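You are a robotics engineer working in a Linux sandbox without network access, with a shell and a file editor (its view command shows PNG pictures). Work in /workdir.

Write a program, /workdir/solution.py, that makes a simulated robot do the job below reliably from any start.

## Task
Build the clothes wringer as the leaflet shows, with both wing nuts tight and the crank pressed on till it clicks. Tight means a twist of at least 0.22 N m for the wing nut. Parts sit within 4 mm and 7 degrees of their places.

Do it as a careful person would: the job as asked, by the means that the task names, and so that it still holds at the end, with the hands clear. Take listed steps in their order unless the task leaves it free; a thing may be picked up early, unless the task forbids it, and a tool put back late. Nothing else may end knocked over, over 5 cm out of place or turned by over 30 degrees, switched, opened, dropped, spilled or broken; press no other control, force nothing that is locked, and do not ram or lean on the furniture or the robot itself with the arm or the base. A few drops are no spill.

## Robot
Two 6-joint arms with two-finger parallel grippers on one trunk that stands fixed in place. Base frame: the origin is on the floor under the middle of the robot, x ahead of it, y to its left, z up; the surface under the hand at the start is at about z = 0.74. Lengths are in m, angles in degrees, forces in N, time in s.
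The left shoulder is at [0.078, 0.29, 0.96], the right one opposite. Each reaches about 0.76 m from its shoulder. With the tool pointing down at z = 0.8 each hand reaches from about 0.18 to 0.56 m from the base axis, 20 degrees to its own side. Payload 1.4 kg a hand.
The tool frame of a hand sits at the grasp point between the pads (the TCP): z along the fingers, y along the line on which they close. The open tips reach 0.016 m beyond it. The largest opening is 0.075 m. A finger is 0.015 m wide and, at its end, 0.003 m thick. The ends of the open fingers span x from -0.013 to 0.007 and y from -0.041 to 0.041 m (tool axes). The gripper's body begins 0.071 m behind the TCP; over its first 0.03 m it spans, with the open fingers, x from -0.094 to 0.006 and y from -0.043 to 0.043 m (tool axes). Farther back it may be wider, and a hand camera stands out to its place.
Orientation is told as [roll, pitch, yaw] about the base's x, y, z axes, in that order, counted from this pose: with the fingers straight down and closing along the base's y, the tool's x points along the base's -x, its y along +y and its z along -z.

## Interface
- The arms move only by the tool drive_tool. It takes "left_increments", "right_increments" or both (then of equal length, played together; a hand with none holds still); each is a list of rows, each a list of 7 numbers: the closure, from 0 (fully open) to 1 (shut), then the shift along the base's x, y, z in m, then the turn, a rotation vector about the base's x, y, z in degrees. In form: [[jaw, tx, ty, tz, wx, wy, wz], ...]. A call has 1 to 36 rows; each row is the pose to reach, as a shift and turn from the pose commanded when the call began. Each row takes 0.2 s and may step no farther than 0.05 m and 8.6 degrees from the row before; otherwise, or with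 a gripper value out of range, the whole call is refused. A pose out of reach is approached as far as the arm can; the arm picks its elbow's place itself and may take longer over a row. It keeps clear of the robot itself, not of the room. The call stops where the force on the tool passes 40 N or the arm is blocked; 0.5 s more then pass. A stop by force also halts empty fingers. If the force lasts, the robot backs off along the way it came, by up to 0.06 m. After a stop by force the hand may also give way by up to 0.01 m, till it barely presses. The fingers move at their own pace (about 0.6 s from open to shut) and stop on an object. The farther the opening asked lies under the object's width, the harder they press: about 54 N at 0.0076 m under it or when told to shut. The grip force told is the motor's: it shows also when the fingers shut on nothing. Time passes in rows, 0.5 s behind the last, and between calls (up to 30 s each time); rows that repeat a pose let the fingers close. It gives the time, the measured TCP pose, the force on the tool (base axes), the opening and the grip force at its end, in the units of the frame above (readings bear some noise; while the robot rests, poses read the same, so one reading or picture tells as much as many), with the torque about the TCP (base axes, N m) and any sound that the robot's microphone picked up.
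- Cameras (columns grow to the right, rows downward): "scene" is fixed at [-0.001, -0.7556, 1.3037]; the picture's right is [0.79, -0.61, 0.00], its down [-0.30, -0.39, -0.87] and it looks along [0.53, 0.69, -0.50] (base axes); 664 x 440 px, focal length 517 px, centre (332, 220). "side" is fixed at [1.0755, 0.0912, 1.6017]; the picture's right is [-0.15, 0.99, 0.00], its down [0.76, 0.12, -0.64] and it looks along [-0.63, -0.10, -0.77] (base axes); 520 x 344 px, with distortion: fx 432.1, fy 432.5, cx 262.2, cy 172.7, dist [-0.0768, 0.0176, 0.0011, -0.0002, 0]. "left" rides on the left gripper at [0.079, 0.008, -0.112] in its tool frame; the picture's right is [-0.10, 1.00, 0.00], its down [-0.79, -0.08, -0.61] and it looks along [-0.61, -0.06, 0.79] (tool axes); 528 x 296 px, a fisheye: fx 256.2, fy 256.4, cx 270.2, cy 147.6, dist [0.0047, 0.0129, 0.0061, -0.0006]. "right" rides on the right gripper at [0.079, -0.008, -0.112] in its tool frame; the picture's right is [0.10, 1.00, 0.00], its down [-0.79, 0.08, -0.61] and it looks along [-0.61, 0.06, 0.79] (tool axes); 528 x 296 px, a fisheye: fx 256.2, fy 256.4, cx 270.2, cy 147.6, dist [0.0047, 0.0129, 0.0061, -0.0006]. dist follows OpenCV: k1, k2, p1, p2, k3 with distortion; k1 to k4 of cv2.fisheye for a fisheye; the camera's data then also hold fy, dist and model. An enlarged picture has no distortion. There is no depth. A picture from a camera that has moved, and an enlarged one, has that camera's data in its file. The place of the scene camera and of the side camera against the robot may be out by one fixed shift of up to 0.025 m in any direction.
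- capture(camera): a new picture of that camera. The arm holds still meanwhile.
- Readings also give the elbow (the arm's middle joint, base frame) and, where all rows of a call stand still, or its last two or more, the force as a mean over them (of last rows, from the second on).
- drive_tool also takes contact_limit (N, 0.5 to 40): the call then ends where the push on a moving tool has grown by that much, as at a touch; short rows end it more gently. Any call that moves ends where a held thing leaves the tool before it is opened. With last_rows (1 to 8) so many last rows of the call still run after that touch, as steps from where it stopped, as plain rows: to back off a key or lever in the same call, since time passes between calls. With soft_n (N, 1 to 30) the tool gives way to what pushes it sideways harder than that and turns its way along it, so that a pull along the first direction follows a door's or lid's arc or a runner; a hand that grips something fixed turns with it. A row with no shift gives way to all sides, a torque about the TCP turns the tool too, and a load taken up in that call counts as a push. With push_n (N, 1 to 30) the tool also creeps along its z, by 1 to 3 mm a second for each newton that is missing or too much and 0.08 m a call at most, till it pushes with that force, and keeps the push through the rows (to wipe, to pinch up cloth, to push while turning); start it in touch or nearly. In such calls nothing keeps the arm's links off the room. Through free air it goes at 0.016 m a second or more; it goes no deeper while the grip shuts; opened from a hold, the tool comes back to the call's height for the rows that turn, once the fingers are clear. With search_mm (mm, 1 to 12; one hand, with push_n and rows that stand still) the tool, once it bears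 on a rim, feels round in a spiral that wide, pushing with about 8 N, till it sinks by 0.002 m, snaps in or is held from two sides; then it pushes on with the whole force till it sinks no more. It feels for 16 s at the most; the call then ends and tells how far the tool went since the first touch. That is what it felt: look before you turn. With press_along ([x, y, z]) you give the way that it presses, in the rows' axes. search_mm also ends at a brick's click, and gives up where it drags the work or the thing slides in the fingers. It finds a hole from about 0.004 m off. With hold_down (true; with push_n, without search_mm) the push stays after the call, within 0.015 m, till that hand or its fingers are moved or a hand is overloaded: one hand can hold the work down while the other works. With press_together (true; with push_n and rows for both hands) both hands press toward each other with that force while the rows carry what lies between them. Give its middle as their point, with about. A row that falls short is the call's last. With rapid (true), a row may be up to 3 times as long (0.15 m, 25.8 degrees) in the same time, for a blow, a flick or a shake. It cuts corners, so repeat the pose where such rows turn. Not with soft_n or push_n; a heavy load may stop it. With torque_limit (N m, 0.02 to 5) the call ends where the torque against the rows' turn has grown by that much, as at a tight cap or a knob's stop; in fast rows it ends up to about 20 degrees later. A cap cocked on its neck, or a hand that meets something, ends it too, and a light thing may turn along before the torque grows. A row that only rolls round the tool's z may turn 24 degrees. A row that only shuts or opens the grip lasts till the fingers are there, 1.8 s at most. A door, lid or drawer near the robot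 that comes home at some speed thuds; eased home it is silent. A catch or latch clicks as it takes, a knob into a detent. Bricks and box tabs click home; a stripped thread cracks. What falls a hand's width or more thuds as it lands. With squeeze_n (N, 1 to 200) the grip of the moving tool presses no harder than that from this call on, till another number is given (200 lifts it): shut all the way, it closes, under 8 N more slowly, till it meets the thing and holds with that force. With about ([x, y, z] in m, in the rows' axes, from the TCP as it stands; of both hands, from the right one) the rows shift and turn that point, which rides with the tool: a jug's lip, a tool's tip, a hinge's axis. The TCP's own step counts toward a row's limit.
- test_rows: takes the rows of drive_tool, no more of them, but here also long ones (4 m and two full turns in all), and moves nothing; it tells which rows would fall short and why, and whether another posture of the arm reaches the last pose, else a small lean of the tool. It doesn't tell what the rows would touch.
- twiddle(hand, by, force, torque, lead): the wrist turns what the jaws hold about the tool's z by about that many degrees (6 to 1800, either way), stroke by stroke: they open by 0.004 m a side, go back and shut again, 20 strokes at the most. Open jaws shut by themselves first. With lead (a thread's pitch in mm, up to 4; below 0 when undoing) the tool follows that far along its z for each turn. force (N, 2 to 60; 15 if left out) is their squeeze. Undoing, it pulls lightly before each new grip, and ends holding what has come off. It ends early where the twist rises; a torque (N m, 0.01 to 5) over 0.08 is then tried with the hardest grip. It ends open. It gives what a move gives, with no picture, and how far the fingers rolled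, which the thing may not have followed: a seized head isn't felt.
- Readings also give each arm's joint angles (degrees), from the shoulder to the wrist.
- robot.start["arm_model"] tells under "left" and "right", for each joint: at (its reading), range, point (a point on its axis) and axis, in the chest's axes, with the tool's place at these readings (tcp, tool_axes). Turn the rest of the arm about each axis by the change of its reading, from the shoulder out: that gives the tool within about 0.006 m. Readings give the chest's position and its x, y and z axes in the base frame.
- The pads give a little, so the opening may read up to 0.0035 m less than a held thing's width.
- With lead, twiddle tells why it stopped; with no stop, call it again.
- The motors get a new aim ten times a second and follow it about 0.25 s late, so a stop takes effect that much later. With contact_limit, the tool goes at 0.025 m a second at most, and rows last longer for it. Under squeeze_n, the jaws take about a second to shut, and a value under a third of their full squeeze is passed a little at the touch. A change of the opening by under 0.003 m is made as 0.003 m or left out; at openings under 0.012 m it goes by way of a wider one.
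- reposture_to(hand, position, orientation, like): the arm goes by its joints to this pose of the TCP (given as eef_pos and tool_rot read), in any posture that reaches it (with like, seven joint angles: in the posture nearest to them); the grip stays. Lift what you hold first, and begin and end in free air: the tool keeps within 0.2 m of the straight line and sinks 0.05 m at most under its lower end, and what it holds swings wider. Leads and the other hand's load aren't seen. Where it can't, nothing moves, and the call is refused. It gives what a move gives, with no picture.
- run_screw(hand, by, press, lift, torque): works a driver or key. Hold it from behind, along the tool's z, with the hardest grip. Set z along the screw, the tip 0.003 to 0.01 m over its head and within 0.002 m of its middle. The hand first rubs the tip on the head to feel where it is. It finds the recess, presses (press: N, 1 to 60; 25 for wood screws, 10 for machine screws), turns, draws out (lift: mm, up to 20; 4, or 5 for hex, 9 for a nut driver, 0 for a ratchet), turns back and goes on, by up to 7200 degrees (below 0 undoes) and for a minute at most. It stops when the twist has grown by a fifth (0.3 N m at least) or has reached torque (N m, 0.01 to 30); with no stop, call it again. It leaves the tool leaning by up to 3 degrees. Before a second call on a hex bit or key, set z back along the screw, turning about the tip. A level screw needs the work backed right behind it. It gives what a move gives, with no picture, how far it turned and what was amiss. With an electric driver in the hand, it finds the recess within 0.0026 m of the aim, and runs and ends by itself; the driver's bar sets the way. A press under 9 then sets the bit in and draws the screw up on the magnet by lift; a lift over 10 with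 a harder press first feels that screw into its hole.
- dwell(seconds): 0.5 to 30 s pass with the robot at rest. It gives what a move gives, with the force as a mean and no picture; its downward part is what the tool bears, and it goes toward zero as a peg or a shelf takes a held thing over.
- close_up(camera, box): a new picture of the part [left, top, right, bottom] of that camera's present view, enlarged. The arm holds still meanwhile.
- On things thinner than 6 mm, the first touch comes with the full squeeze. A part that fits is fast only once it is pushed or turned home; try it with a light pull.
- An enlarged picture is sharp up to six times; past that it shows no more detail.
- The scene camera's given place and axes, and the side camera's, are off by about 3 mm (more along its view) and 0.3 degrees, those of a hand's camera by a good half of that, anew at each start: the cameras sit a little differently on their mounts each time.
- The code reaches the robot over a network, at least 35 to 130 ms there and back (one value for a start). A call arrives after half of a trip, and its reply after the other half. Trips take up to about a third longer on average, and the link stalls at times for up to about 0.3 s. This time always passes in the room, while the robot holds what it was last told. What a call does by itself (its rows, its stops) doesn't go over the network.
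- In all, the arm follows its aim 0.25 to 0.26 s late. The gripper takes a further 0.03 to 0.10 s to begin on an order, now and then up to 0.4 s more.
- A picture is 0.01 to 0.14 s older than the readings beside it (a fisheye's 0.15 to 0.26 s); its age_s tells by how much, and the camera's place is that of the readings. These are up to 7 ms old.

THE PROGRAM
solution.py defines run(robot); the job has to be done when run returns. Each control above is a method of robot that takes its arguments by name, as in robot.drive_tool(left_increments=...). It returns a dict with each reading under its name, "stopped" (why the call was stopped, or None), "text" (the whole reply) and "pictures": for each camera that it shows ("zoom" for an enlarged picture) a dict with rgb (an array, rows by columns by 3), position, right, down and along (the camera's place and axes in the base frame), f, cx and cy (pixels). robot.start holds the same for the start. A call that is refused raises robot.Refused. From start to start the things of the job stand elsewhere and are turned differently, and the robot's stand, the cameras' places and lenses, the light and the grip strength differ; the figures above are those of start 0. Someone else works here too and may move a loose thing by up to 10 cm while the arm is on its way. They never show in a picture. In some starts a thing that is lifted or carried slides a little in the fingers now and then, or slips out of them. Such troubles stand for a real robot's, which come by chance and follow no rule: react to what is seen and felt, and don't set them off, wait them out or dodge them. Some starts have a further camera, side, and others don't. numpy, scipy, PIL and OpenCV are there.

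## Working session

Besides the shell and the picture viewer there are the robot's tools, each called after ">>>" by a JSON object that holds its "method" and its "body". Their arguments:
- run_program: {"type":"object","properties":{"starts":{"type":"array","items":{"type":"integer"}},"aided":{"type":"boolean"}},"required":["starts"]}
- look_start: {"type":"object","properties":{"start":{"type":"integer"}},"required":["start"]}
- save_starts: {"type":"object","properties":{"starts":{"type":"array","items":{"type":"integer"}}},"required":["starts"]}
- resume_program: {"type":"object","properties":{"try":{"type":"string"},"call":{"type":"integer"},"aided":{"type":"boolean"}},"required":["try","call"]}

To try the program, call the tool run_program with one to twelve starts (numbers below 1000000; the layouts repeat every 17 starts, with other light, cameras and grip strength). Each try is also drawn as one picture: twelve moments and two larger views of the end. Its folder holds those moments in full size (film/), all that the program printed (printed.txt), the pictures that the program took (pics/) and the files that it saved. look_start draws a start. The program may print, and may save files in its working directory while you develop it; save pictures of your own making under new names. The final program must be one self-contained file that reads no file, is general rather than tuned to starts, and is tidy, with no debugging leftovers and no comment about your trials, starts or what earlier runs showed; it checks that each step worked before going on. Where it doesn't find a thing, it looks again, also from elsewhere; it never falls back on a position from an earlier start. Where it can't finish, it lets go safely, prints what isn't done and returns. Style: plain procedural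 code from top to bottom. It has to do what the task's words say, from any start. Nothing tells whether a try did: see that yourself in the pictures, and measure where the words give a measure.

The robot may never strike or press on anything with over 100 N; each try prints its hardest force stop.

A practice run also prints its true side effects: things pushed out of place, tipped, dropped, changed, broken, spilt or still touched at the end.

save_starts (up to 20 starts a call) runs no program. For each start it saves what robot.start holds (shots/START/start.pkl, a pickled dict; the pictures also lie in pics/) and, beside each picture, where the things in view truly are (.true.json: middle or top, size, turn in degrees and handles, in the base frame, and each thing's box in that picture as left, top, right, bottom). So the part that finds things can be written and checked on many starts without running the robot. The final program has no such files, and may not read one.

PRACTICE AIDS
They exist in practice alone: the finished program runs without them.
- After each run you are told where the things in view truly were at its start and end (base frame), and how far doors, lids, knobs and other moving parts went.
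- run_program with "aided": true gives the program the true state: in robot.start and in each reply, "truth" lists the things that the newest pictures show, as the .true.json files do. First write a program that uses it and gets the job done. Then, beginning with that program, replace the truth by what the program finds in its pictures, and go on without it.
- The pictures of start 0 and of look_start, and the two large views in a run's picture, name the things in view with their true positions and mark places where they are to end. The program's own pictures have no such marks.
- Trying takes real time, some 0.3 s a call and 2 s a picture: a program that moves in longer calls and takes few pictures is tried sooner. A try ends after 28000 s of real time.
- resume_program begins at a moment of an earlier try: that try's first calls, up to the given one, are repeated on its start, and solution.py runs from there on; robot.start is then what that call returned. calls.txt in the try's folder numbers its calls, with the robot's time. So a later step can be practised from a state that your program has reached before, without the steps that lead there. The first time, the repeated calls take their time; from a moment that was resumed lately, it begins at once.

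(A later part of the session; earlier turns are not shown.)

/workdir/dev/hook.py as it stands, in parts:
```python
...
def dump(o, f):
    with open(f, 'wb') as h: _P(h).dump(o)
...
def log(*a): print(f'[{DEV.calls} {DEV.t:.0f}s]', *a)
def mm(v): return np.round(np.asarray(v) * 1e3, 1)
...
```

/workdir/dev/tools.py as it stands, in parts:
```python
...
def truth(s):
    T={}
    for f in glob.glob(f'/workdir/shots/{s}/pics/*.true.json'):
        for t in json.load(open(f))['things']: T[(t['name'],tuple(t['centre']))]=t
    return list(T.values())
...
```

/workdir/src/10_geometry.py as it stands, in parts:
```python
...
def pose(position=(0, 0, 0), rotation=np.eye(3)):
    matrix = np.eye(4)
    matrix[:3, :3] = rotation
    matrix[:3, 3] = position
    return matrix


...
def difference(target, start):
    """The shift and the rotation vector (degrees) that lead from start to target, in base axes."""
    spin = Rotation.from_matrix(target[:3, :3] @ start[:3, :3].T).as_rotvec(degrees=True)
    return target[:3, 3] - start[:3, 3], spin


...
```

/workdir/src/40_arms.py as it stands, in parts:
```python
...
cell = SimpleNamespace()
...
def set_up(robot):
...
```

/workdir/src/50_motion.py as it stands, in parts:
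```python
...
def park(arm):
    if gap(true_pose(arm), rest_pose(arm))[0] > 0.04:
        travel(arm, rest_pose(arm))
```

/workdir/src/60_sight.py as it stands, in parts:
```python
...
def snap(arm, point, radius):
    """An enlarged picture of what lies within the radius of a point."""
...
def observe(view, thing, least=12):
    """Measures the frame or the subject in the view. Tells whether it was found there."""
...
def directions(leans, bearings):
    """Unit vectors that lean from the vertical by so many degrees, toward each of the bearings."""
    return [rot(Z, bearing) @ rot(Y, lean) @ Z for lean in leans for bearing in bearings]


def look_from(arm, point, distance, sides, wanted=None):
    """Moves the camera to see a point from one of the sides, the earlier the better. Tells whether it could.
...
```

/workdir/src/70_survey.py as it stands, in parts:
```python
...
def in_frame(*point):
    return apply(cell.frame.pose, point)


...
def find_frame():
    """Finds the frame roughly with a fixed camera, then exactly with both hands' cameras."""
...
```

```bash
cd /workdir && cat src/50*.py src/60*.py src/65*.py src/70*.py
```

```text
# ---------------------------------------------------------------- moving

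def follow_play(arm, commands):
    """Keeps track of the side of its play on which each joint will lie after these commands."""
    motor = arm.joints
    for joints in joints_for(arm, np.array(commands)) - arm.sag:
        step = motor.clip(joints - LAG - 0.1, joints + LAG + 0.1) - motor
        motor, arm.play = motor + step, (arm.play + step / PLAY).clip(-1, 1)


def drive(arm, commands, pace=0.04, **options):
    """Leads the arm through commanded poses, at most pace (m) a row. Returns why it was stopped, if it was."""
    path = []
    for start, end in zip([arm.command] + list(commands), commands):
        length, angle = gap(start, end)
        count = int(max(length / pace, angle / min(7.5, 400 * pace))) + 1
        path += [blend(start, end, step / count) for step in range(1, count + 1)]
    while path:
        count = next((n for n, place in enumerate(path) if n == 36 or gap(place, arm.command)[1] > 95), len(path))
        closure = float(np.clip(1 - arm.opening / OPENING, 0, 1))
        rows = [[closure, *np.concatenate(difference(place, arm.command)).tolist()] for place in path[:count]]
        follow_play(arm, path[:count])
        reply = cell.robot.drive_tool(**{arm.name + '_increments': rows}, **options)
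        take_readings(reply)
        if reply['stopped']:
            arm.command = arm.reading
            return reply['stopped']
        arm.command, path = path[count - 1], path[count:]
    return None


def drive_freely(arm, commands, pace=0.04):
    stopped = drive(arm, commands, pace)
    if stopped:
        raise RuntimeError(f'the {arm.name} arm was stopped: {stopped}')


def set_jaws(arm, opening, **options):
    arm.opening = min(opening, OPENING)
    drive(arm, [arm.command], **options)


def joint_line(start, end, step=5):
    return np.linspace(start, end, int(np.abs(end - start).max() / step) + 2)[1:]


def follow(arm, postures, pace=0.04):
    """Moves through joint postures, leading each joint by its sag and by the lag that its friction gives."""
    ways = np.zeros(6)
    last, commands = arm.joints, []
    lead = joints_for(arm, arm.command) - arm.joints
    for joints in postures:
        moving = np.abs(joints - last) > 0.15
        ways, last = np.where(moving, np.sign(joints - last), ways), np.where(moving, joints, last)
        commands.append(tool_at(arm, joints + np.where(ways == 0, lead, arm.sag + ways * LAG)))
    drive_freely(arm, commands + commands[-1:], pace)
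    arm.sag = arm.sag + 0.6 * np.abs(ways) * (postures[-1] - arm.joints)


def glide(arm, *targets, pace=0.02):
    """Moves the tool along straight lines through true poses."""
    start, postures = arm.reading, []
    for target in targets:
        end = reading_for(arm, target)
        length, angle = gap(start, end)
        count = int(max(length / pace, angle / 6)) + 1
        postures += [joints_for(arm, blend(start, end, step / count)) for step in range(1, count + 1)]
        start = end
    follow(arm, postures, 1.5 * pace)


def settle(arm, target, way=-Z, run_up=0.014):
    """Brings the tool to a true pose with a slow run-up along the way.

    The joints stick, slip and have play. They only come to rest alike if they always arrive from the same side.
    """
    wanted = reading_for(arm, target)
    run = joints_for(arm, wanted) - joints_for(arm, shifted(wanted, -run_up * way))
    ways = np.where(np.abs(run) > 0.1, np.sign(run), (1, 1, 1, 1, -1, -1))
    play, arm.play = arm.play, ways
    joints = joints_for(arm, reading_for(arm, target))
    arm.play = play
    run = ways * np.maximum(np.abs(run), 2 * PLAY + 0.25)
    aim = joints + arm.sag + ways * LAG
    start = aim - run - 2 * ways * LAG
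    drive_freely(arm, [tool_at(arm, posture) for posture in (start, start, *(aim - share * run for share in (0.7, 0.45, 0.25, 0.1, 0, 0)))])
    arm.sag = arm.sag + 0.6 * (joints - arm.joints)


def surroundings(arm, but=()):
    """The bodies that the arm must keep clear of."""
    things = [thing for thing in cell.things if thing.holder is not arm and not any(thing is other for other in but)]
    return bodies_of(things) + cell.fixtures + arm_bodies(other_arm(arm))


def height_of(movers, places):
    """The height of the movers' lowest corner at each place."""
    corners = np.vstack([apply(offset, model.corners) for model, offset in movers])
    return (places[:, 2, :3] @ corners.T).min(1) + places[:, 2, 3]


def room_along(arm, postures, width=None):
    """The clearance of the arm, with what it holds, at each of the postures."""
    links = np.array([link_poses(arm, joints) for joints in postures])
    tools = links[:, 6] @ inverse(arm.reading) @ true_pose(arm)
    movers = gripper(arm.width if width is None else width) + [(thing.model, thing.pose) for thing in held_by(arm)]
    obstacles = surroundings(arm)
    cap = 0.025
    return np.minimum.reduce([clearance(movers, tools, obstacles, cap), height_of(movers, tools) - cell.table - 8 * MM,
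                              clearance([(WRIST, np.eye(4))], links[:, 4], obstacles, cap),
                              clearance([(FOREARM, np.eye(4))], links[:, 3], arm_bodies(other_arm(arm)), cap)])


def ways_off(arm, reading):
    """Runs of postures that lead from a pose into more open space, nearest first."""
    back = -reading[:3, 2]
    homeward = unit((arm.foot - reading[:3, 3]) * (1, 1, 0))
    runs = [[]]
    for shift in (0.04 * Z, 0.05 * back, 0.1 * Z, 0.07 * (Z + homeward), 0.11 * back, 0.18 * Z, 0.15 * Z + 0.1 * homeward,
                  0.25 * Z + 0.1 * homeward, 0.12 * Z + 0.2 * homeward):
        run = [joints_for(arm, shifted(reading, share * shift)) for share in (0.25, 0.5, 0.75, 1)]
        if leeway(np.array(run)).min() > -3:
            runs.append(run)
    return runs


def route(arm, goal):
    """Joint postures that take the arm clear of everything to a true pose, or None."""
    start, end = arm.joints, joints_for(arm, reading_for(arm, goal))
    if leeway(end) < -4:
        return None
    ends = np.array([tool_at(arm, joints) for joints in (start, end)])
    tight = room_along(arm, [start, end])
    marks = np.array([(0, 0, 0), (0.05, 0, -0.06), (-0.05, 0.04, -0.06)])

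    def lines(corners):
        return np.vstack([joint_line(a, b, 2.0) for a, b in zip(corners, corners[1:])])

    def is_clear(corners):
        postures = lines(corners)
        points = apply(np.array([tool_at(arm, joints) for joints in postures]), marks)
        away = np.linalg.norm(points[:, None] - apply(ends, marks), axis=3).max(2)
        needed = (np.minimum(tight, 0.012) - 2.5 * MM + 0.12 * away).min(1).clip(None, 0.02)
        return all((room_along(arm, postures[part]) >= needed[part]).all() for part in (slice(None, None, -5), slice(None)))

    outs = [run for run in ([start] + run for run in ways_off(arm, ends[0])) if len(run) == 1 or is_clear(run)]
    ins = [run for run in (run[::-1] + [end] for run in ways_off(arm, ends[1])) if len(run) == 1 or is_clear(run)]
    plans = [out + into for out in outs for into in ins]
    for pull in (0.4, 0.8, 1.0):
        for out, into in ((outs[-1], ins[-1]), (outs[len(outs) // 2], ins[len(ins) // 2])):
            middle = (out[-1] + into[0]) / 2
            raised = np.r_[middle[0], -15, 80, 85, middle[4:]]
            plans.append(out + [middle + pull * (raised - middle)] + into)
    plans.sort(key=lambda corners: np.abs(np.diff(corners, axis=0)[:, :4]).max(1).sum())
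    return next((lines(corners) for corners in plans if is_clear(corners)), None)


def travel(arm, goal):
    postures = route(arm, goal)
    if postures is None:
        raise RuntimeError(f'no clear way for the {arm.name} arm')
    points = np.array([tool_at(arm, joints) for joints in [arm.joints, *postures]])
    steps = np.array([max(length / 0.035, angle / 6.5) for length, angle in map(gap, points, points[1:])])
    times = np.cumsum(steps * (1 + 1.5 * (room_along(arm, postures) < 0.02)))
    count = int(times[-1]) + 1
    moments = np.linspace(0, times[-1], count + 1)[1:]
    follow(arm, np.column_stack([np.interp(moments, np.r_[0, times], column)
                                 for column in np.vstack([arm.joints, postures]).T]), 0.048)


def rest_pose(arm):
    return tool_pose((0.27, 0.42 * arm.side, 1.05), 20, 25 * arm.side)


def park(arm):
    if gap(true_pose(arm), rest_pose(arm))[0] > 0.04:
        travel(arm, rest_pose(arm))


# ---------------------------------------------------------------- looking with the hands' cameras

GOOD_FIT = 0.42


def snap(arm, point, radius):
    """An enlarged picture of what lies within the radius of a point."""
    local = apply(inverse(true_pose(arm) @ arm.mount), point)
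    aside = np.hypot(*local[:2])
    middle = (arm.lens['cx'], arm.lens['cy']) + arm.lens['f'] * np.arctan2(aside, local[2]) * unit(local[:2])
    half = np.clip(arm.lens['f'] * np.arctan2(radius, np.linalg.norm(local)), 25, 145)
    size = np.array(arm.lens['rgb'].shape[1::-1])
    middle = middle.clip(half, size - half)
    box = [int(edge) for edge in (*(middle - half), *(middle + half))]
    view = make_view(cell.robot.close_up(camera=arm.name, box=box)['pictures']['zoom'])
    view.arm, view.reading, view.width, view.other_arm = arm, arm.reading, arm.width, arm_bodies(other_arm(arm))
    age_errors()
    update_view(view)
    return view


def update_view(view):
    tool = true_pose(view.arm, view.reading)
    view.pose = tool @ view.arm.mount
    view.screens = [(model, tool @ offset) for model, offset in gripper(view.width)[:3]] + view.other_arm


def find_fingers(arm):
    """Corrects the camera's place on the hand from where it shows the fingers."""
    view = snap(arm, apply(true_pose(arm), -0.015 * Z), 0.06)
    view.pose, view.screens = arm.mount, [(HAND, np.eye(4))]
    fit = refine([view], gripper(arm.width)[:2], arm.mount[:3, 3], spread_of(2 * MM, 0.15), (14, 8, 4, 3))
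    if fit.score > 0.3:
        arm.mount = inverse(fit.motion) @ arm.mount


def apparent_effects(view, thing, pivot):
    """How the filter's errors shift and turn a thing against the view."""
    effects = np.zeros((6, len(cell.errors)))
    effects[:, view.arm.errors] = -error_effects(view.arm, joints_for(view.arm, view.reading), pivot)
    if cell.frame in (thing, thing.holder):
        effects[:, FRAME_ERRORS] = carried(cell.frame.pose, pivot)
    elif thing.holder is not None:
        effects[:, thing.holder.errors] += error_effects(thing.holder, thing.holder.joints, pivot)
    if thing is cell.subject:
        effects[:, SUBJECT_ERRORS] = carried(place_of(thing) @ pose(thing.model.centre), pivot)
    return effects


def take_up(thing, shift, degrees):
    """Makes the thing the subject, its pose in doubt by so much along and about the base's axes."""
    cell.subject = thing
    set_doubt(SUBJECT_ERRORS, spread_of(shift, degrees, place_of(thing)[:3, :3].T))


def doubt_frame(shift, degrees):
    """The frame may have slid or turned on the table."""
    cell.doubt[FRAME_ERRORS, FRAME_ERRORS] += spread_of((shift, shift, shift / 20), (degrees / 20, degrees / 20, degrees))


def fit_in(view, thing, boldness=1.0):
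    """Fits a thing to the view near its expected pose."""
    place = place_of(thing)
    screens = bodies_of(other for other in cell.things if other is not thing)
    shown = visible_edges(view, thing.model, place, screens)
    pivot = apply(place, thing.model.points[shown].mean(0) if len(shown) else thing.model.centre)
    effects = apparent_effects(view, thing, pivot)
    slack = boldness ** 2 * (2 * effects @ cell.doubt @ effects.T + spread_of(0.7 * MM, 0.3))
    across, sight = view.pose[:3, :2], unit(pivot - view.pose[:3, 3])
    reach = 2 * np.sqrt(np.trace(across.T @ slack[:3, :3] @ across))
    roll = min(12, 1.5 * np.degrees(np.sqrt(sight @ slack[3:, 3:] @ sight)))
    rolls = np.linspace(-roll, roll, 1 + 2 * int(roll / (1.5 if thing.model.size > 0.1 else 4)))
    fit = register(view, [(thing.model, place)], pivot, slack, reach, rolls if len(rolls) > 1 else (0,), screens)
    fit.pivot, fit.effects = pivot, effects
    return fit


def learn(view, thing, fit):
    """Updates the filter, and the poses that it looks after, with a fit."""
    shift, spin = difference(fit.motion @ pose(fit.pivot), pose(fit.pivot))
    depth = np.linalg.norm(fit.pivot - view.pose[:3, 3])
    flaws = spread_of(depth * np.array([0.001, 0.001, 0.003]), 0.1 + 0.01 / thing.model.size, view.pose[:3, :3])
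    information = np.linalg.solve(np.eye(6) + fit.information @ flaws, fit.information)
    linked = cell.doubt @ fit.effects.T
    gain = linked @ np.linalg.solve(np.eye(6) + information @ fit.effects @ linked, information)
    cell.errors += gain @ np.r_[shift, np.radians(spin)]
    cell.doubt -= gain @ linked.T
    cell.doubt = (cell.doubt + cell.doubt.T) / 2
    for body, errors, centre in ((cell.frame, FRAME_ERRORS, 0), (cell.subject, SUBJECT_ERRORS, 1)):
        if body is not None:
            pivot, twist = pose(centre * body.model.centre), cell.errors[errors]
            body.pose = body.pose @ pivot @ pose(twist[:3], rot(np.degrees(twist[3:]))) @ inverse(pivot)
        cell.errors[errors] = 0
    update_view(view)


def observe(view, thing, least=12):
    """Measures the frame or the subject in the view. Tells whether it was found there."""
    for boldness in (1, 4):
        fit = fit_in(view, thing, boldness)
        if fit.count < least:
            return False
        if fit.score > GOOD_FIT:
            if boldness > 1:
                errors = FRAME_ERRORS if thing is cell.frame else SUBJECT_ERRORS
                cell.doubt[errors, errors] *= 4
            learn(view, thing, fit)
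            return True
    return False


def directions(leans, bearings):
    """Unit vectors that lean from the vertical by so many degrees, toward each of the bearings."""
    return [rot(Z, bearing) @ rot(Y, lean) @ Z for lean in leans for bearing in bearings]


def look_from(arm, point, distance, sides, wanted=None):
    """Moves the camera to see a point from one of the sides, the earlier the better. Tells whether it could.

    The wanted points, if given, should not be hidden.
    """
    tools, merits = [], []
    screens = bodies_of(cell.things) + arm_bodies(other_arm(arm))
    for rank, side in enumerate(sides):
        eye = point + distance * side
        blocked = 0 if wanted is None else np.any([hidden(model, apply(inverse(place), eye), apply(inverse(place), wanted))
                                                   for model, place in screens], axis=0).mean()
        for raised in (15, 5):
            aim = rot(X, raised) @ Z
            facing = Rotation.align_vectors([-side], [aim])[0].as_matrix()
            for roll in range(0, 360, 20):
                tools.append(pose(eye, rot(side, roll) @ facing) @ inverse(arm.mount))
                merits.append(raised / 3 - 15 * rank / len(sides) - 60 * blocked)
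    tools = np.array(tools)
    joints = joints_for(arm, rough_readings(arm, tools))
    merits += leeway(joints).clip(None, 12) - np.abs(joints - arm.joints).max(1) / 20 - np.abs(joints[:, 5]) / 15
    movers = gripper(arm.width) + [(thing.model, thing.pose) for thing in held_by(arm)]
    usable = np.flatnonzero((leeway(joints) > 2) & (height_of(movers, tools) > cell.table + 0.03))
    usable = usable[clearance(movers, tools[usable], surroundings(arm), 0.025) > 0.02]
    for index in usable[np.argsort(-merits[usable])][:12]:
        if route(arm, tools[index]) is not None:
            travel(arm, tools[index])
            return True
    return False


# ---------------------------------------------------------------- finding things on the table

UPRIGHT = np.eye(3)
BEARING_RESTS = [UPRIGHT, rot(X, 180), rot(X, 90), rot(Y, 90), rot(Y, -90)]


def resting(kind, rotation, point, level):
    """The pose of a part that is turned so and rests at that level, its middle over the point."""
    model = FRAME if kind == 'frame' else MODELS[kind]
    middle = rotation @ model.centre
    return pose((point[0] - middle[0], point[1] - middle[1], level - (model.corners @ rotation[2]).min()), rotation)


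def masked_responses(view, shrink, known):
    """The edge maps of the view, blank where known bodies are."""
    maps = responses(view, shrink).copy()
    mask = np.zeros(maps.shape[1:], np.uint8)
    for model, place in list(known) + view.screens:
        for corners in model.pieces:
            points = apply(place, corners)
            if apply(inverse(view.pose), points)[:, 2].min() > 0.02:
                cv2.fillConvexPoly(mask, cv2.convexHull(((project(view, points) + 0.5) / shrink).astype(np.int32)), 1)
    mask = cv2.dilate(mask, np.ones((3, 3)))
    mask[[0, -1]] = mask[:, [0, -1]] = 1
    maps[:, mask > 0] = 0.1
    return maps


def scan(view, maps, shrink, model, place, offsets):
    """The best of the offsets from a pose for the model's edges, as (score, pose)."""
    index = visible_edges(view, model, place, most=120, anywhere=True)
    index = index[np.searchsorted(np.cumsum(model.lengths[index]), np.linspace(0.005, 0.995, 90) * model.lengths[index].sum())]
    points = apply(place, model.points[index])
    normals = edge_pixels(view, points, model.tangents[index] @ place[:3, :3].T)[1]
    ways = np.round(np.arctan2(normals[:, 1], normals[:, 0]) * 8 / np.pi).astype(int) % 8
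    points = apply(inverse(view.pose), points).astype(np.float32)
    for some, kept in ((slice(2, None, 5), len(offsets) // 12 + 1), (slice(None), 1)):
        x, y, z = points[some].T[:, None] + (offsets @ view.pose[:3, :3]).astype(np.float32).T[:, :, None]
        scale = np.float32(view.f / shrink) / np.maximum(z, 0.02)
        rows = (y * scale + (view.cy / shrink + 0.5)).astype(np.int32).clip(0, maps.shape[1] - 1)
        columns = (x * scale + (view.cx / shrink + 0.5)).astype(np.int32).clip(0, maps.shape[2] - 1)
        scores = maps[ways[some], rows, columns].mean(1)
        offsets, best = offsets[np.argsort(-scores)[:kept]], scores.max()
    return best, shifted(place, offsets[0])


def candidates(view, kind, rotations, level, low, high, known=(), count=6):
    """The likeliest poses of a kind of thing whose middle lies between two corners of the table's plane."""
    model = FRAME if kind == 'frame' else MODELS[kind]
    step, tile = (4 * MM, 0.12) if model.size > 0.1 else (1.6 * MM, 0.05)
    depth = np.linalg.norm(np.r_[(np.array(low) + high) / 2, level] - view.pose[:3, 3])
    shrink = int(np.clip(round(0.7 * step * view.f / depth), 1, 6))
    maps = masked_responses(view, shrink, known)
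    steps = np.arange(-tile / 2, tile / 2, step)
    offsets = block(steps, steps, (0,))
    found = []
    for centre in block(*(np.arange(a + tile / 2, b + tile / 2, tile) for a, b in zip(low, high)), (level,)):
        if in_picture(view, project(view, centre), -0.4 * tile * view.f / depth):
            found += [scan(view, maps, shrink, model, resting(kind, rotation, centre, level), offsets) for rotation in rotations]
    chosen = []
    for score, place in sorted(found, key=lambda entry: -entry[0]):
        alike = sum(np.linalg.norm(apply(place, model.centre) - apply(other, model.centre)) < 0.012 for other in chosen)
        if alike < 2 and len(chosen) < count:
            chosen.append(place)
    return chosen


def turned(rotations, first, last, step):
    return [rot(Z, yaw) @ rotation for rotation in rotations for yaw in np.arange(first, last, step)]


def frame_in(view, yaws):
    """The best pose and score of the frame in a view of the whole table."""
    places = candidates(view, 'frame', turned([UPRIGHT], *yaws), cell.table, (0.25, -0.36), (0.85, 0.36))
    fits = [refine([view], [(FRAME, place)], apply(place, FRAME.centre), spread_of(0.015, (0.3, 0.3, 4)), (6, 4, 3))
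            for place in places]
    return max(((fit.motion @ place, fit.score) for fit, place in zip(fits, places)), key=lambda entry: entry[1])


def in_frame(*point):
    return apply(cell.frame.pose, point)


def sight_frame(arm, bearing):
    """Measures the frame, and with it the arm, from a good way off."""
    middle = in_frame(0, 0.04 * arm.side, 0.09)
    bearings = 180 - arm.side * (bearing + np.array([0, -15, 15, -30]))
    return look_from(arm, middle, 0.36, directions((50, 60, 40), bearings)) and observe(snap(arm, middle, 0.17), cell.frame)


def find_frame():
    """Finds the frame roughly with a fixed camera, then exactly with both hands' cameras."""
    cameras = [name for name in ('scene', 'side') if name in cell.robot.start['pictures']]
    for camera, yaws in [('scene', (-18, 19, 6))] + [(name, (-90, 90, 6)) for name in cameras]:
        height, width = cell.robot.start['pictures'][camera]['rgb'].shape[:2]
        view = make_view(cell.robot.close_up(camera=camera, box=[0, 0, width, height])['pictures']['zoom'])
        place, score = frame_in(view, yaws)
        if score > 0.5:
            cell.frame = make_thing('frame', pose((*place[:2, 3], cell.table), rot(Z, yaw_of(place))))
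            cell.things = [cell.frame]
            set_doubt(FRAME_ERRORS, spread_of((0.025, 0.025, 0.003), (0.05, 0.05, 1)))
        for arm in cell.arms:
            park(arm)
        if score > 0.5 and all([calibrate(arm) for arm in cell.arms]):
            cell.table = cell.frame.pose[2, 3]
            cell.fixtures.append((LEAFLET, cell.frame.pose))
            return
    raise RuntimeError('the frame was not found')


def yaw_of(place):
    return np.degrees(np.arctan2(place[1, 0], place[0, 0]))


def calibrate(arm):
    set_jaws(arm, OPENING)
    find_fingers(arm)
    seen = sum(sight_frame(arm, bearing) for bearing in (50, 5))
    park(arm)
    return seen > 0
```

```bash
cd /workdir && cat dev/build.py dev/hook.py dev/hook2.py dev/tools.py dev/ov.py dev/x1.py dev/cal_spring.py
```

```text
import sys,glob
# usage: build.py final | [experiment.py] [resume-checkpoint]
src=''.join(open(f).read() for f in sorted(glob.glob('/workdir/src/*.py')))
args=sys.argv[1:]
if args!=['final']:
    src+=open('/workdir/dev/hook.py').read()+open('/workdir/dev/hook2.py').read()
    ck=[a for a in args if ':' in a];R=None
    if ck:
        run,n=ck[0].split(':');R=glob.glob('/workdir/runs/%s*/st/ck%04d.pkl'%(run,int(n)))[0];print(R)
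    src+=f'RESUME={R!r}\n'
    for a in args:
        if a.endswith('.py'): src+=open('/workdir/dev/'+a).read()
compile(src,'solution.py','exec');open('/workdir/solution.py','w').write(src)


# ================= DEV HOOK (not part of the final program)
import sys, os, pickle, time, io, json, traceback
np.set_printoptions(suppress=True, precision=2, linewidth=200)
DEV = SimpleNamespace(calls=0, t=0.0, n=0, pending=None, truth={}, t0=time.time(), quiet=False)
_NAMED = {id(m): k for k, m in {**MODELS, 'FRAME': FRAME, 'HAND': HAND, 'CAMERA': CAMERA, 'STAND': STAND, 'WRIST': WRIST, 'FOREARM': FOREARM, 'LEAFLET': LEAFLET, 'F1': FINGERS[1], 'F-1': FINGERS[-1]}.items()}
_BYNAME = {**MODELS, 'FRAME': FRAME, 'HAND': HAND, 'CAMERA': CAMERA, 'STAND': STAND, 'WRIST': WRIST, 'FOREARM': FOREARM, 'LEAFLET': LEAFLET, 'F1': FINGERS[1], 'F-1': FINGERS[-1]}
class _P(pickle.Pickler):
    def persistent_id(self, o):
        if isinstance(o, Proxy): return 'robot'
        if isinstance(o, np.ndarray) and o.ndim == 3 and o.dtype == np.float32: return 'none'
        if isinstance(o, np.ndarray) and o.shape == (296, 528, 3): return 'lens'
        return _NAMED.get(id(o))
class _U(pickle.Unpickler):
    def persistent_load(self, k): return np.zeros((296, 528, 3), np.uint8) if k == 'lens' else _BYNAME.get(k)
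def dump(o, f):
    with open(f, 'wb') as h: _P(h).dump(o)
def undump(f): return _U(open(f, 'rb')).load()
def restore(f):
    d = undump(f); vars(cell).clear(); vars(cell).update(d['cell'])
    for v in d.get('views', []):
        v.tones = cv2.GaussianBlur(np.log(v.rgb.astype(np.float32) + 25), (0, 0), 0.7); v.responses = {}
    return d
def log(*a): print(f'[{DEV.calls} {DEV.t:.0f}s]', *a)
def mm(v): return np.round(np.asarray(v) * 1e3, 1)
def rel(a, b):
    s, w = difference(a, b); return f'{mm(s)} {np.round(w, 1)}'
class Proxy:
    def __init__(s, r): s.r = r; s.start = r.start; s.Refused = r.Refused
    def __getattr__(s, name):
        def f(**k):
            r = getattr(s.r, name)(**k); DEV.calls += 1; DEV.t = r.get('time_s', DEV.t); DEV.reply = r
            if r.get('truth'): DEV.truth = r['truth']
            if r.get('stopped'): log('STOPPED', r['stopped'])
            for key in r:
                if 'sound' in key or 'heard' in key: log('SOUND', r[key])
            return r
        return f
def draw(view, bodies, text=''):
    im = view.rgb[:, :, ::-1].copy()
    for k, (m, p) in enumerate(bodies):
        i = visible_edges(view, m, p, [b for j, b in enumerate(bodies) if j != k], most=700)
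        for u, v in project(view, apply(p, m.points[i])): cv2.circle(im, (int(u * 16), int(v * 16)), 10, ((0, 255, 255), (255, 0, 255), (255, 255, 0), (0, 255, 0))[k % 4], -1, cv2.LINE_AA, 4)
    cv2.putText(im, text, (3, im.shape[0] - 6), 0, .5, (0, 0, 255), 1)
    return im
def flush_view():
    if DEV.pending is not None:
        n, view = DEV.pending; DEV.pending = None
        cv2.imwrite(f'ov/{n:04d}.jpg', draw(view, bodies_of(cell.things), f'{n} {view.arm.name}'), [1, 88])
def _wrap(name, before=None, after=None):
    if name not in globals(): return
    f = globals()[name]
    def g(*a, **k):
        if before: before(*a, **k)
        r = f(*a, **k)
        if after: after(r, *a, **k)
        return r
    globals()[name] = g
def _snapped(view, *a, **k):
    DEV.pending = (DEV.calls, view); dump(dict(cell=vars(cell), views=[view]), f'st/{DEV.calls:04d}.pkl')
def _fitted(fit, view, thing, *a, **k):
    if not DEV.quiet: log(' fit', view.arm.name[0], thing.kind, f'{fit.score:.2f} n{fit.count:.0f}', rel(fit.motion @ pose(fit.pivot), pose(fit.pivot)))
def checkpoint(tag):
    flush_view(); dump(dict(cell=vars(cell), calls=DEV.calls), f'st/ck{DEV.calls:04d}.pkl'); log('== CK', tag, f'wall {time.time() - DEV.t0:.0f} cpu {time.process_time():.0f}')
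def hooks():
    _wrap('snap', lambda *a, **k: flush_view(), _snapped)
    _wrap('drive', lambda *a, **k: flush_view())
    _wrap('fit_in', None, _fitted)
    _wrap('settle', None, lambda r, arm, target, *a, **k: log(' settle', arm.name[0], rel(true_pose(arm), target)))
    if 'more_hooks' in globals(): more_hooks()
_run = globals().get('run')
def run(robot):
    sys.stdout = open('out.txt', 'w', buffering=1); os.makedirs('ov', exist_ok=True); os.makedirs('st', exist_ok=True)
    hooks(); robot = Proxy(robot)
    try:
        if RESUME:
            d = restore(RESUME); cell.robot = robot; DEV.calls = d['calls']
        globals().get('experiment', _run)(robot)
    except Exception:
        traceback.print_exc(file=sys.stdout)
    flush_view(); log('END', f'wall {time.time() - DEV.t0:.0f} cpu {time.process_time():.0f}')

import sys,os,json,glob,pickle,time
def load(*names):
    g={}
    for n in names: exec(compile(open(glob.glob(f'/workdir/src/{n}*.py')[0]).read(),n,'exec'),g)
    return g
import numpy as np,cv2
def pic(run,n):
    f=glob.glob('/workdir/runs/%03d_*/pics/%03d_*.png'%(run,n))[0]
    d=json.load(open(f[:-3]+'json'));d['rgb']=cv2.imread(f)[:,:,::-1].copy();return d
def overlay(G,view,bodies,scale=1.5,screens=(),cols=((0,255,255),(255,0,255),(0,0,255),(255,255,0)),text=''):
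    im=cv2.resize(view.rgb[:,:,::-1],None,fx=scale,fy=scale,interpolation=cv2.INTER_CUBIC)
    for k,(m,p) in enumerate(bodies):
        i=G['visible_edges'](view,m,p,list(screens)+[b for j,b in enumerate(bodies) if j!=k],most=3000)
        px=(G['project'](view,G['apply'](p,m.points[i]))+.5)*scale-.5
        for u,v in px: cv2.circle(im,(int(u*16),int(v*16)),12,cols[k%len(cols)],-1,cv2.LINE_AA,4)
    cv2.putText(im,text,(3,14),0,.5,(0,255,0),1)
    return im
def tile(ims,n,out='/workdir/v/s.png'):
    H=max(i.shape[0] for i in ims);W=max(i.shape[1] for i in ims)
    ims=[cv2.copyMakeBorder(i,0,H-i.shape[0],0,W-i.shape[1],0) for i in ims]
    while len(ims)%n: ims.append(np.zeros_like(ims[0]))
    cv2.imwrite(out,np.vstack([np.hstack(ims[i:i+n]) for i in range(0,len(ims),n)]))
def truth(s):
    T={}
    for f in glob.glob(f'/workdir/shots/{s}/pics/*.true.json'):
        for t in json.load(open(f))['things']: T[(t['name'],tuple(t['centre']))]=t
    return list(T.values())
def everything():
    g={}
    for f in sorted(glob.glob('/workdir/src/*.py'))+['/workdir/dev/hook.py','/workdir/dev/hook2.py']: exec(compile(open(f).read(),f,'exec'),g)
    return g
def rundir(r): return sorted(glob.glob('/workdir/runs/%s*'%r))[-1]
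# ov.py RUN ncols scale n n1-n2 ... (prefix r: raw picture; f: film) -> v/s.png
import sys;sys.path.insert(0,'/workdir/dev')
from tools import *
d=rundir(sys.argv[1] if sys.argv[1]!='last' else '');nc=int(sys.argv[2]);sc=float(sys.argv[3]);ims=[];G=None
have=sorted(int(os.path.basename(f)[:4]) for f in glob.glob(d+'/ov/*.jpg'))
for a in sys.argv[4:]:
    if a[0]=='f': ims.append(cv2.imread(sorted(glob.glob(d+'/film/*'))[int(a[1:])]));continue
    raw=a[0]=='r';a=a.lstrip('r');lo,hi=(map(int,a.split('-')) if '-' in a else (int(a),int(a)))
    for n in have:
        if lo<=n<=hi:
            if raw:
                G=G or everything();im=G['undump'](d+'/st/%04d.pkl'%n)['views'][0].rgb[:,:,::-1].copy();cv2.putText(im,str(n),(3,14),0,.5,(0,0,255),1)
            else: im=cv2.imread(d+'/ov/%04d.jpg'%n)
            ims.append(im)
tile([cv2.resize(i,None,fx=sc,fy=sc,interpolation=cv2.INTER_AREA if sc<1 else cv2.INTER_CUBIC) for i in ims],nc)
def experiment(robot):
    set_up(robot);find_frame();log('frame',mm(cell.frame.pose[:3,3]),difference(cell.frame.pose,np.eye(4))[1])
    views=[]
    for arm in cell.arms:
        for p,d,r,leans in(((-.06,.32,.02),.45,.22,(35,45,25)),((-.13,.1,.02),.3,.12,(25,35,15)),((-.23,.1,.02),.3,.12,(15,25,5))):
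            P=in_frame(p[0],p[1]*arm.side,p[2])
            ok=look_from(arm,P,d,directions(leans,180-arm.side*np.array([10,-10,30,50,80])));log('look',ok,arm.joints)
            v=snap(arm,P,r);observe(v,cell.frame);views.append(v)
        T=tool_pose(in_frame(-.03,.126*arm.side,.24),50)
        travel(arm,T);log('arrive',rel(true_pose(arm),T),arm.sag)
        for k in range(3):
            T2=shifted(T,np.array([k*.0012,-k*.0008,0]))
            for j in range(3): settle(arm,T2,tries=1)
        observe(snap(arm,in_frame(0,.126*arm.side,.18),.06),cell.frame)
        T2=true_pose(arm)
        for k in range(1,6):
            glide(arm,shifted(T2,-k*.004*Z));log('down',rel(true_pose(arm),shifted(T2,-k*.004*Z)))
        observe(snap(arm,in_frame(0,.126*arm.side,.18),.06),cell.frame)
        park(arm)
    dump(dict(cell=vars(cell),views=views),'survey.pkl')
from dims import *
import dims
def helix(P,sp,hand=1):
    p=SimpleNamespace(**P);m=make_model([lathe([(2.5,5.6),(p.H-3.5,5.6)])])
    def c(t): return np.column_stack([p.R*np.cos(2*np.pi*t),hand*p.R*np.sin(2*np.pi*t),np.interp(t,(0,p.a/10,(p.N-p.a)/10,p.N/10),(p.z0,p.z1,p.H-p.z1,p.H-p.z0))])*MM
    t=np.linspace(.01,.99,260)*p.N/10;C=c(t);T=unit(c(t+.001)-C);O=unit(C*(1,1,0));B=np.cross(T,O);rows=[]
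    n=lambda a:np.cos(a)*O+np.sin(a)*B
    for a in np.arange(12)*np.pi/6: rows.append(np.hstack([C+p.w*MM*n(a),T,n(a-np.pi/12),n(a+np.pi/12)]))
    rows=np.vstack(rows);m.points,m.tangents,m.first,m.second=np.split(rows,4,1);m.lengths=np.full(len(rows),1.2*MM);m.sharp=np.zeros(len(rows),bool);m.size=.018
    return m
best=[]
cyl=make_model([lathe([(0,7.7),(1,8.3),(30,8.3),(31,7.7)],sides=24)],1,[lathe([(31,5.8),(31.1,5.8)])]);obs0=[]
for n in(29,32):
    v=make_view(pic(4,n));p=pose((.357,.084,.748));f=register(v,[(cyl,p)],apply(p,cyl.centre),spread_of(.005,3),.02);obs0.append([v,f.motion@p]);print(f.score)
g=everything();d=g['restore'](rundir('008')+'/survey.pkl');v=d['views'][2];v.screens=[];p=pose((.3,-.026-.0155,.748),rot(X,-90));f=register(v,[(cyl,p)],apply(p,cyl.centre),spread_of(.003,3),.015,(-6,0,6));obs0.append([v,f.motion@p]);print(f.score)
for hand in(1,):
  for N,a,z0,z1 in((70,10,1.1,2.5),(65,7.5,1.1,2.5),(70,10,0.5,2.5),(60,5,1.1,2.2),(65,10,1.1,3.3),(70,7.5,1.1,2),(60,.1,1.1,1.15),(65,5,1.1,1.2)):
    P=dict(R=7.1,w=1.15,H=30.5,N=N,a=a,z0=z0,z1=z1);m=helix(P,0,hand);obs=[];S=[]
    for v,p in obs0:
        F=[(refine([v],[(m,q)],apply(q,m.centre),spread_of(.0015,3),(6,4,3)),q) for q in(p@turn(Z,y) for y in range(0,360,30))];f,q=max(F,key=lambda x:x[0].score);obs.append([v,f.motion@q]);S.append(f.score)
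    print(hand,N,a,z0,z1,np.round(S,2));best.append((sum(S),hand,P,obs))
_,hand,P,obs=max(best,key=lambda b:b[0])
for k in range(3): m=calibrate(lambda P,sp:helix(P,sp,hand),P,['R','w','H','z0','z1','a','N'],obs,rounds=(4,3))
print([refine([v],[(m,q)],apply(q,m.centre),spread_of(.001,1),(3,)).score for v,q in obs])
ims=[overlay(G,v,[(m,p)],1.3)[110:570,160:520] for v,p in obs[:2]]+[overlay(G,obs[2][0],[(m,obs[2][1])],4)[1560:1920,680:1040]]
tile(ims,3)
```

View /workdir/start0/pics/000_side.png

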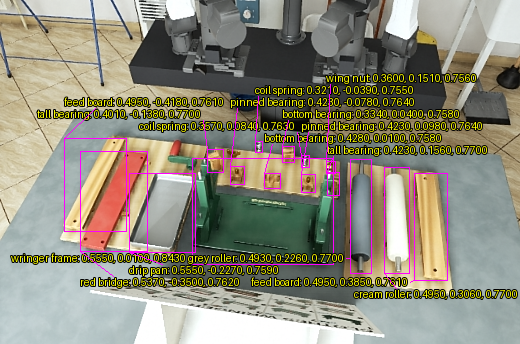

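```bash
cd /workdir && ls runs && python3 dev/ov.py 008 3 0.8 r0-200 && ls runs/008_start1 runs/008_start1/ov
```

```text
002_start0
003_start0
004_start0
005_start0
005_start6
006_start14
007_start1
008_start1
009_start1
runs/008_start1:
calls.txt
film
film.png
out.txt
ov
pics
printed.txt
solution.py
st
survey.pkl

runs/008_start1/ov:
0005.jpg
0007.jpg
0009.jpg
0012.jpg
0014.jpg
0016.jpg
0019.jpg
0021.jpg
0023.jpg
0035.jpg
0041.jpg
0044.jpg
0046.jpg
0048.jpg
0059.jpg
0065.jpg
```

View /workdir/v/s.png

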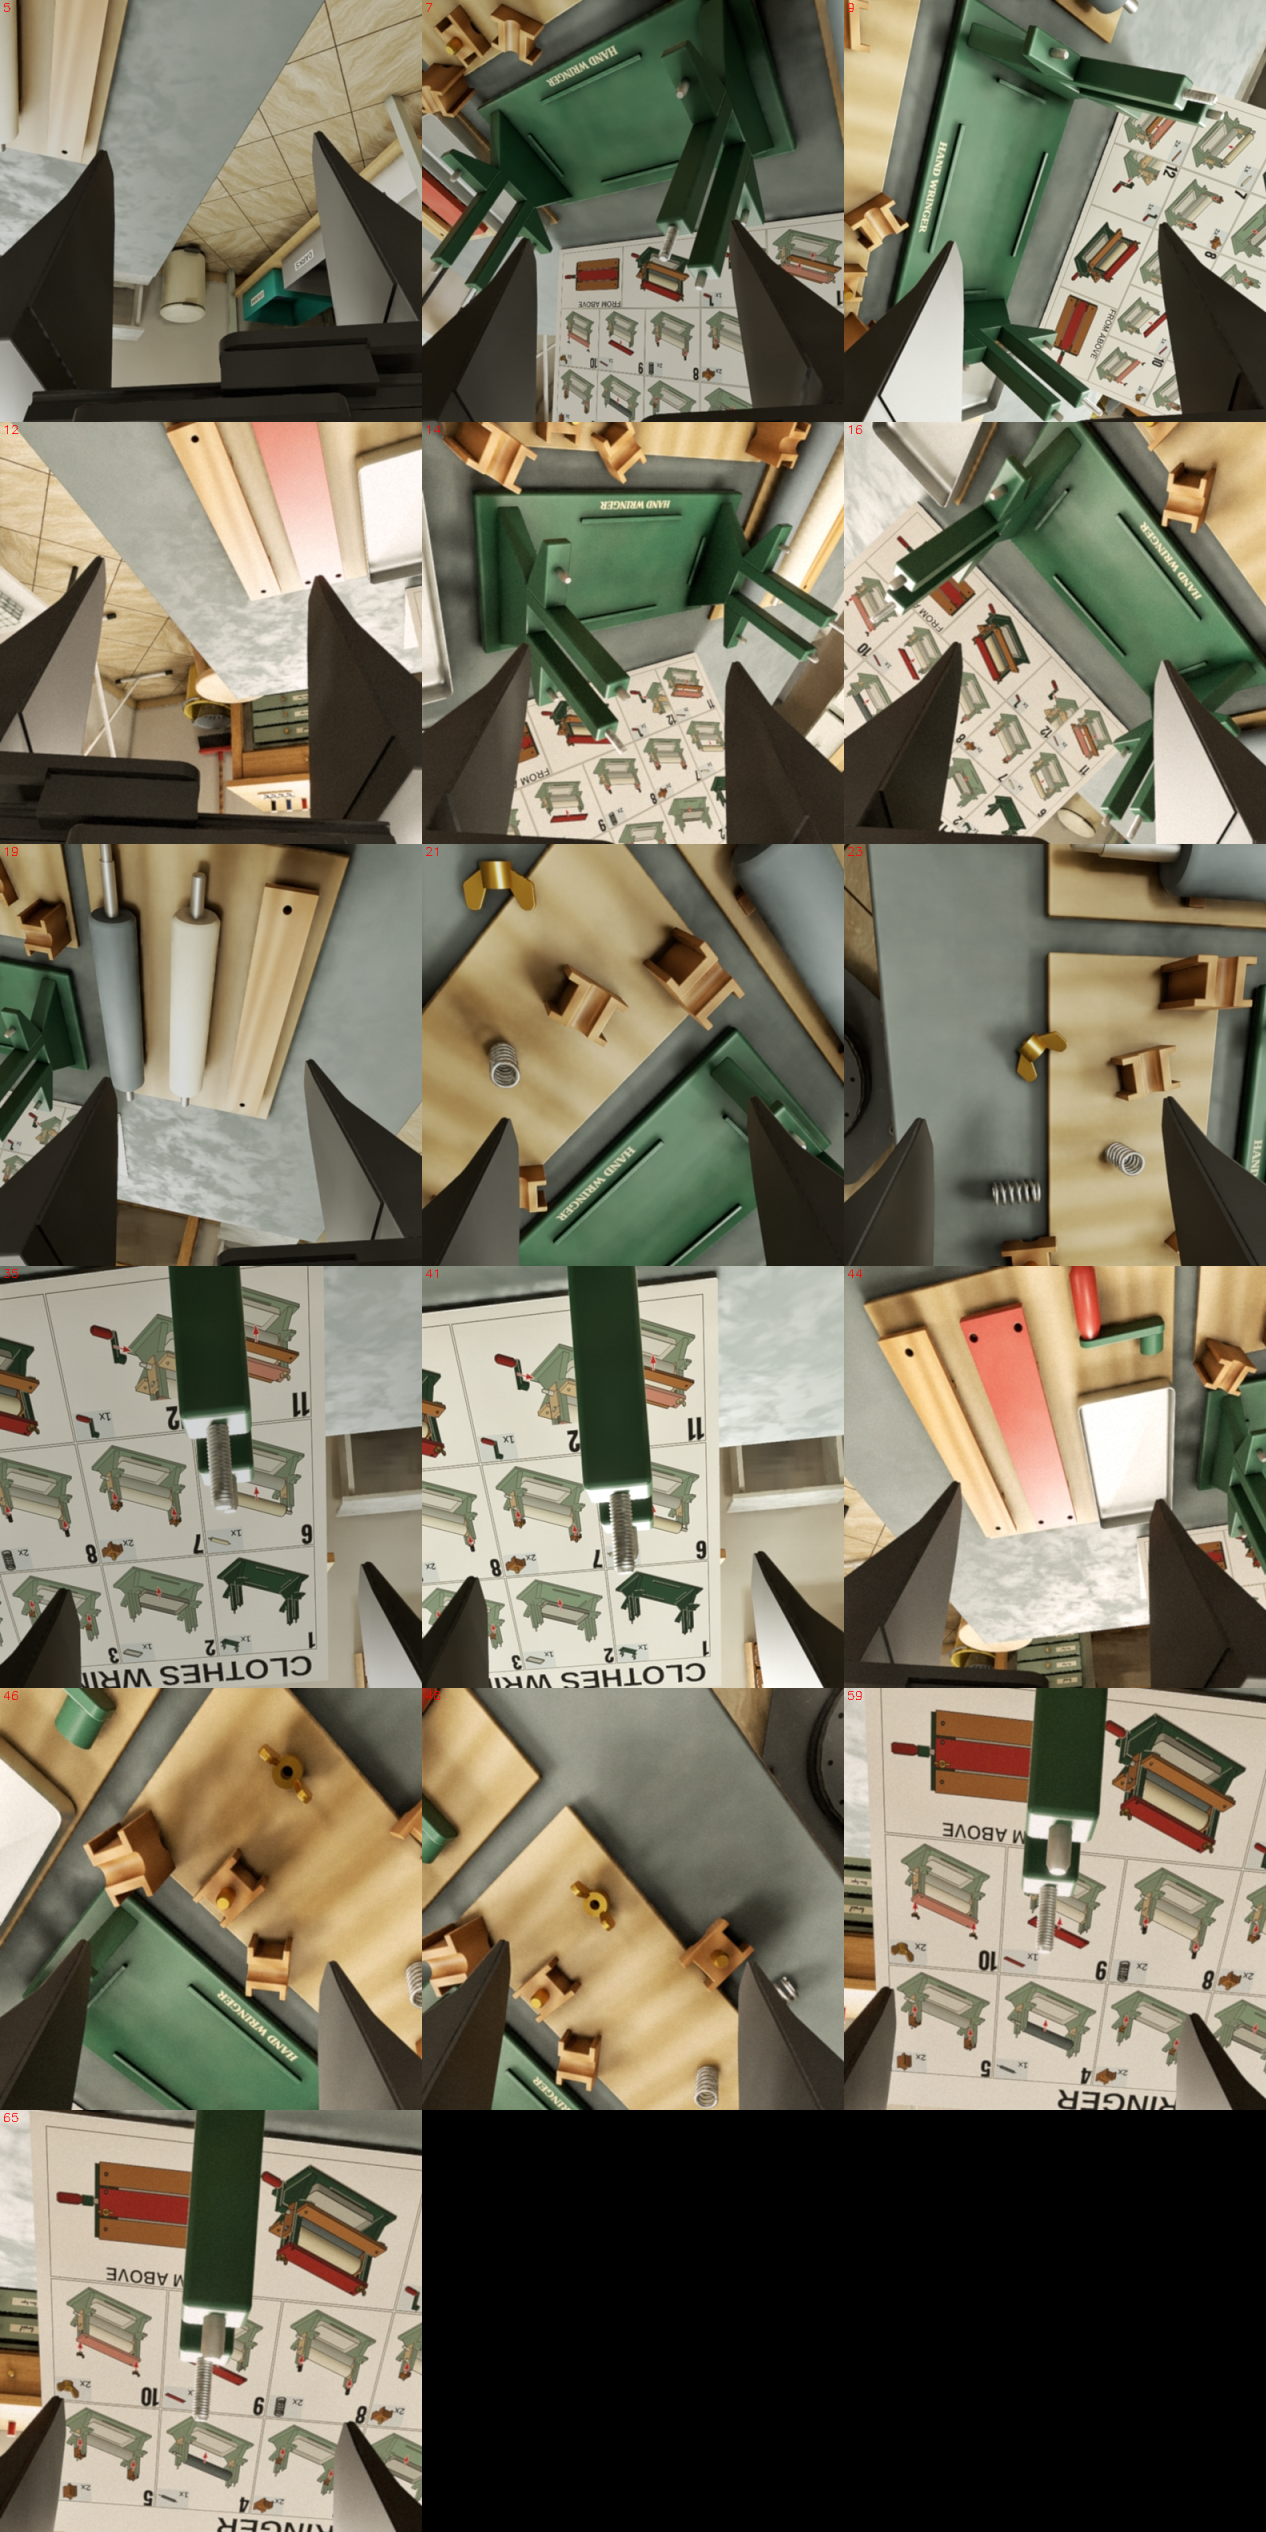

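```bash
cd /workdir
cat > dev/x3.py <<'E'
def experiment(robot):
    set_up(robot);find_frame();log('frame',mm(cell.frame.pose[:3,3]),difference(cell.frame.pose,np.eye(4))[1])
    views=[]
    for arm in cell.arms:
        for p,d,r,leans,b in(((-.09,.32,.02),.47,.25,(35,45,25),10),((-.17,.12,.02),.3,.115,(20,30,10),30),((-.17,-.0,.02),.3,.115,(30,20,40),50)):
            P=in_frame(p[0],p[1]*arm.side,p[2])
            ok=look_from(arm,P,d,directions(leans,180-arm.side*(b+np.array([0,-20,20,-40,40]))));log('look',ok,arm.joints)
            v=snap(arm,P,r);observe(v,cell.frame);views.append(v)
        park(arm)
    dump(dict(cell=vars(cell),views=views),'survey.pkl')
E
python3 dev/build.py x3.py; python3 - <<'E'
import sys;sys.path.insert(0,'dev')
from tools import *
import collections
R=collections.defaultdict(list)
for s in range(17):
    T=truth(s);F=[t for t in T if 'frame' in t['name']][0]
    for t in T: R[t['name']].append(np.array(t['centre'])-np.array(F['centre'])*(1,1,0))
for k,v in R.items(): v=np.array(v);print(k,len(v),v.min(0).round(3),v.max(0).round(3))
print(T[3])
E
```

```text
wringer frame 17 [0.    0.    0.843] [0.    0.    0.843]
drip pan 17 [ 0.    -0.245  0.759] [ 0.003 -0.237  0.759]
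bottom bearing 34 [-0.242 -0.082  0.75 ] [-0.097  0.093  0.758]
tall bearing 34 [-0.208 -0.148  0.77 ] [-0.108  0.151  0.77 ]
pinned bearing 34 [-0.241 -0.093  0.76 ] [-0.104  0.088  0.764]
coil spring 34 [-0.254 -0.083  0.748] [-0.088  0.094  0.763]
feed board 34 [-0.064 -0.434  0.761] [-0.058  0.375  0.761]
grey roller 17 [-0.062  0.216  0.77 ] [-0.062  0.216  0.77 ]
cream roller 17 [-0.06   0.296  0.77 ] [-0.06   0.296  0.77 ]
red bridge 17 [-0.087 -0.36   0.762] [-0.018 -0.337  0.762]
wing nut 17 [-0.232  0.103  0.748] [-0.177  0.148  0.758]
{'name': 'tall bearing', 'centre': [0.423, 0.256, 0.77], 'size': [0.027, 0.038, 0.045], 'yaw': -90.0, 'tilt': 0, 'foot_top_z': [0.748, 0.793], 'box': [247, 90, 271, 129]}
```

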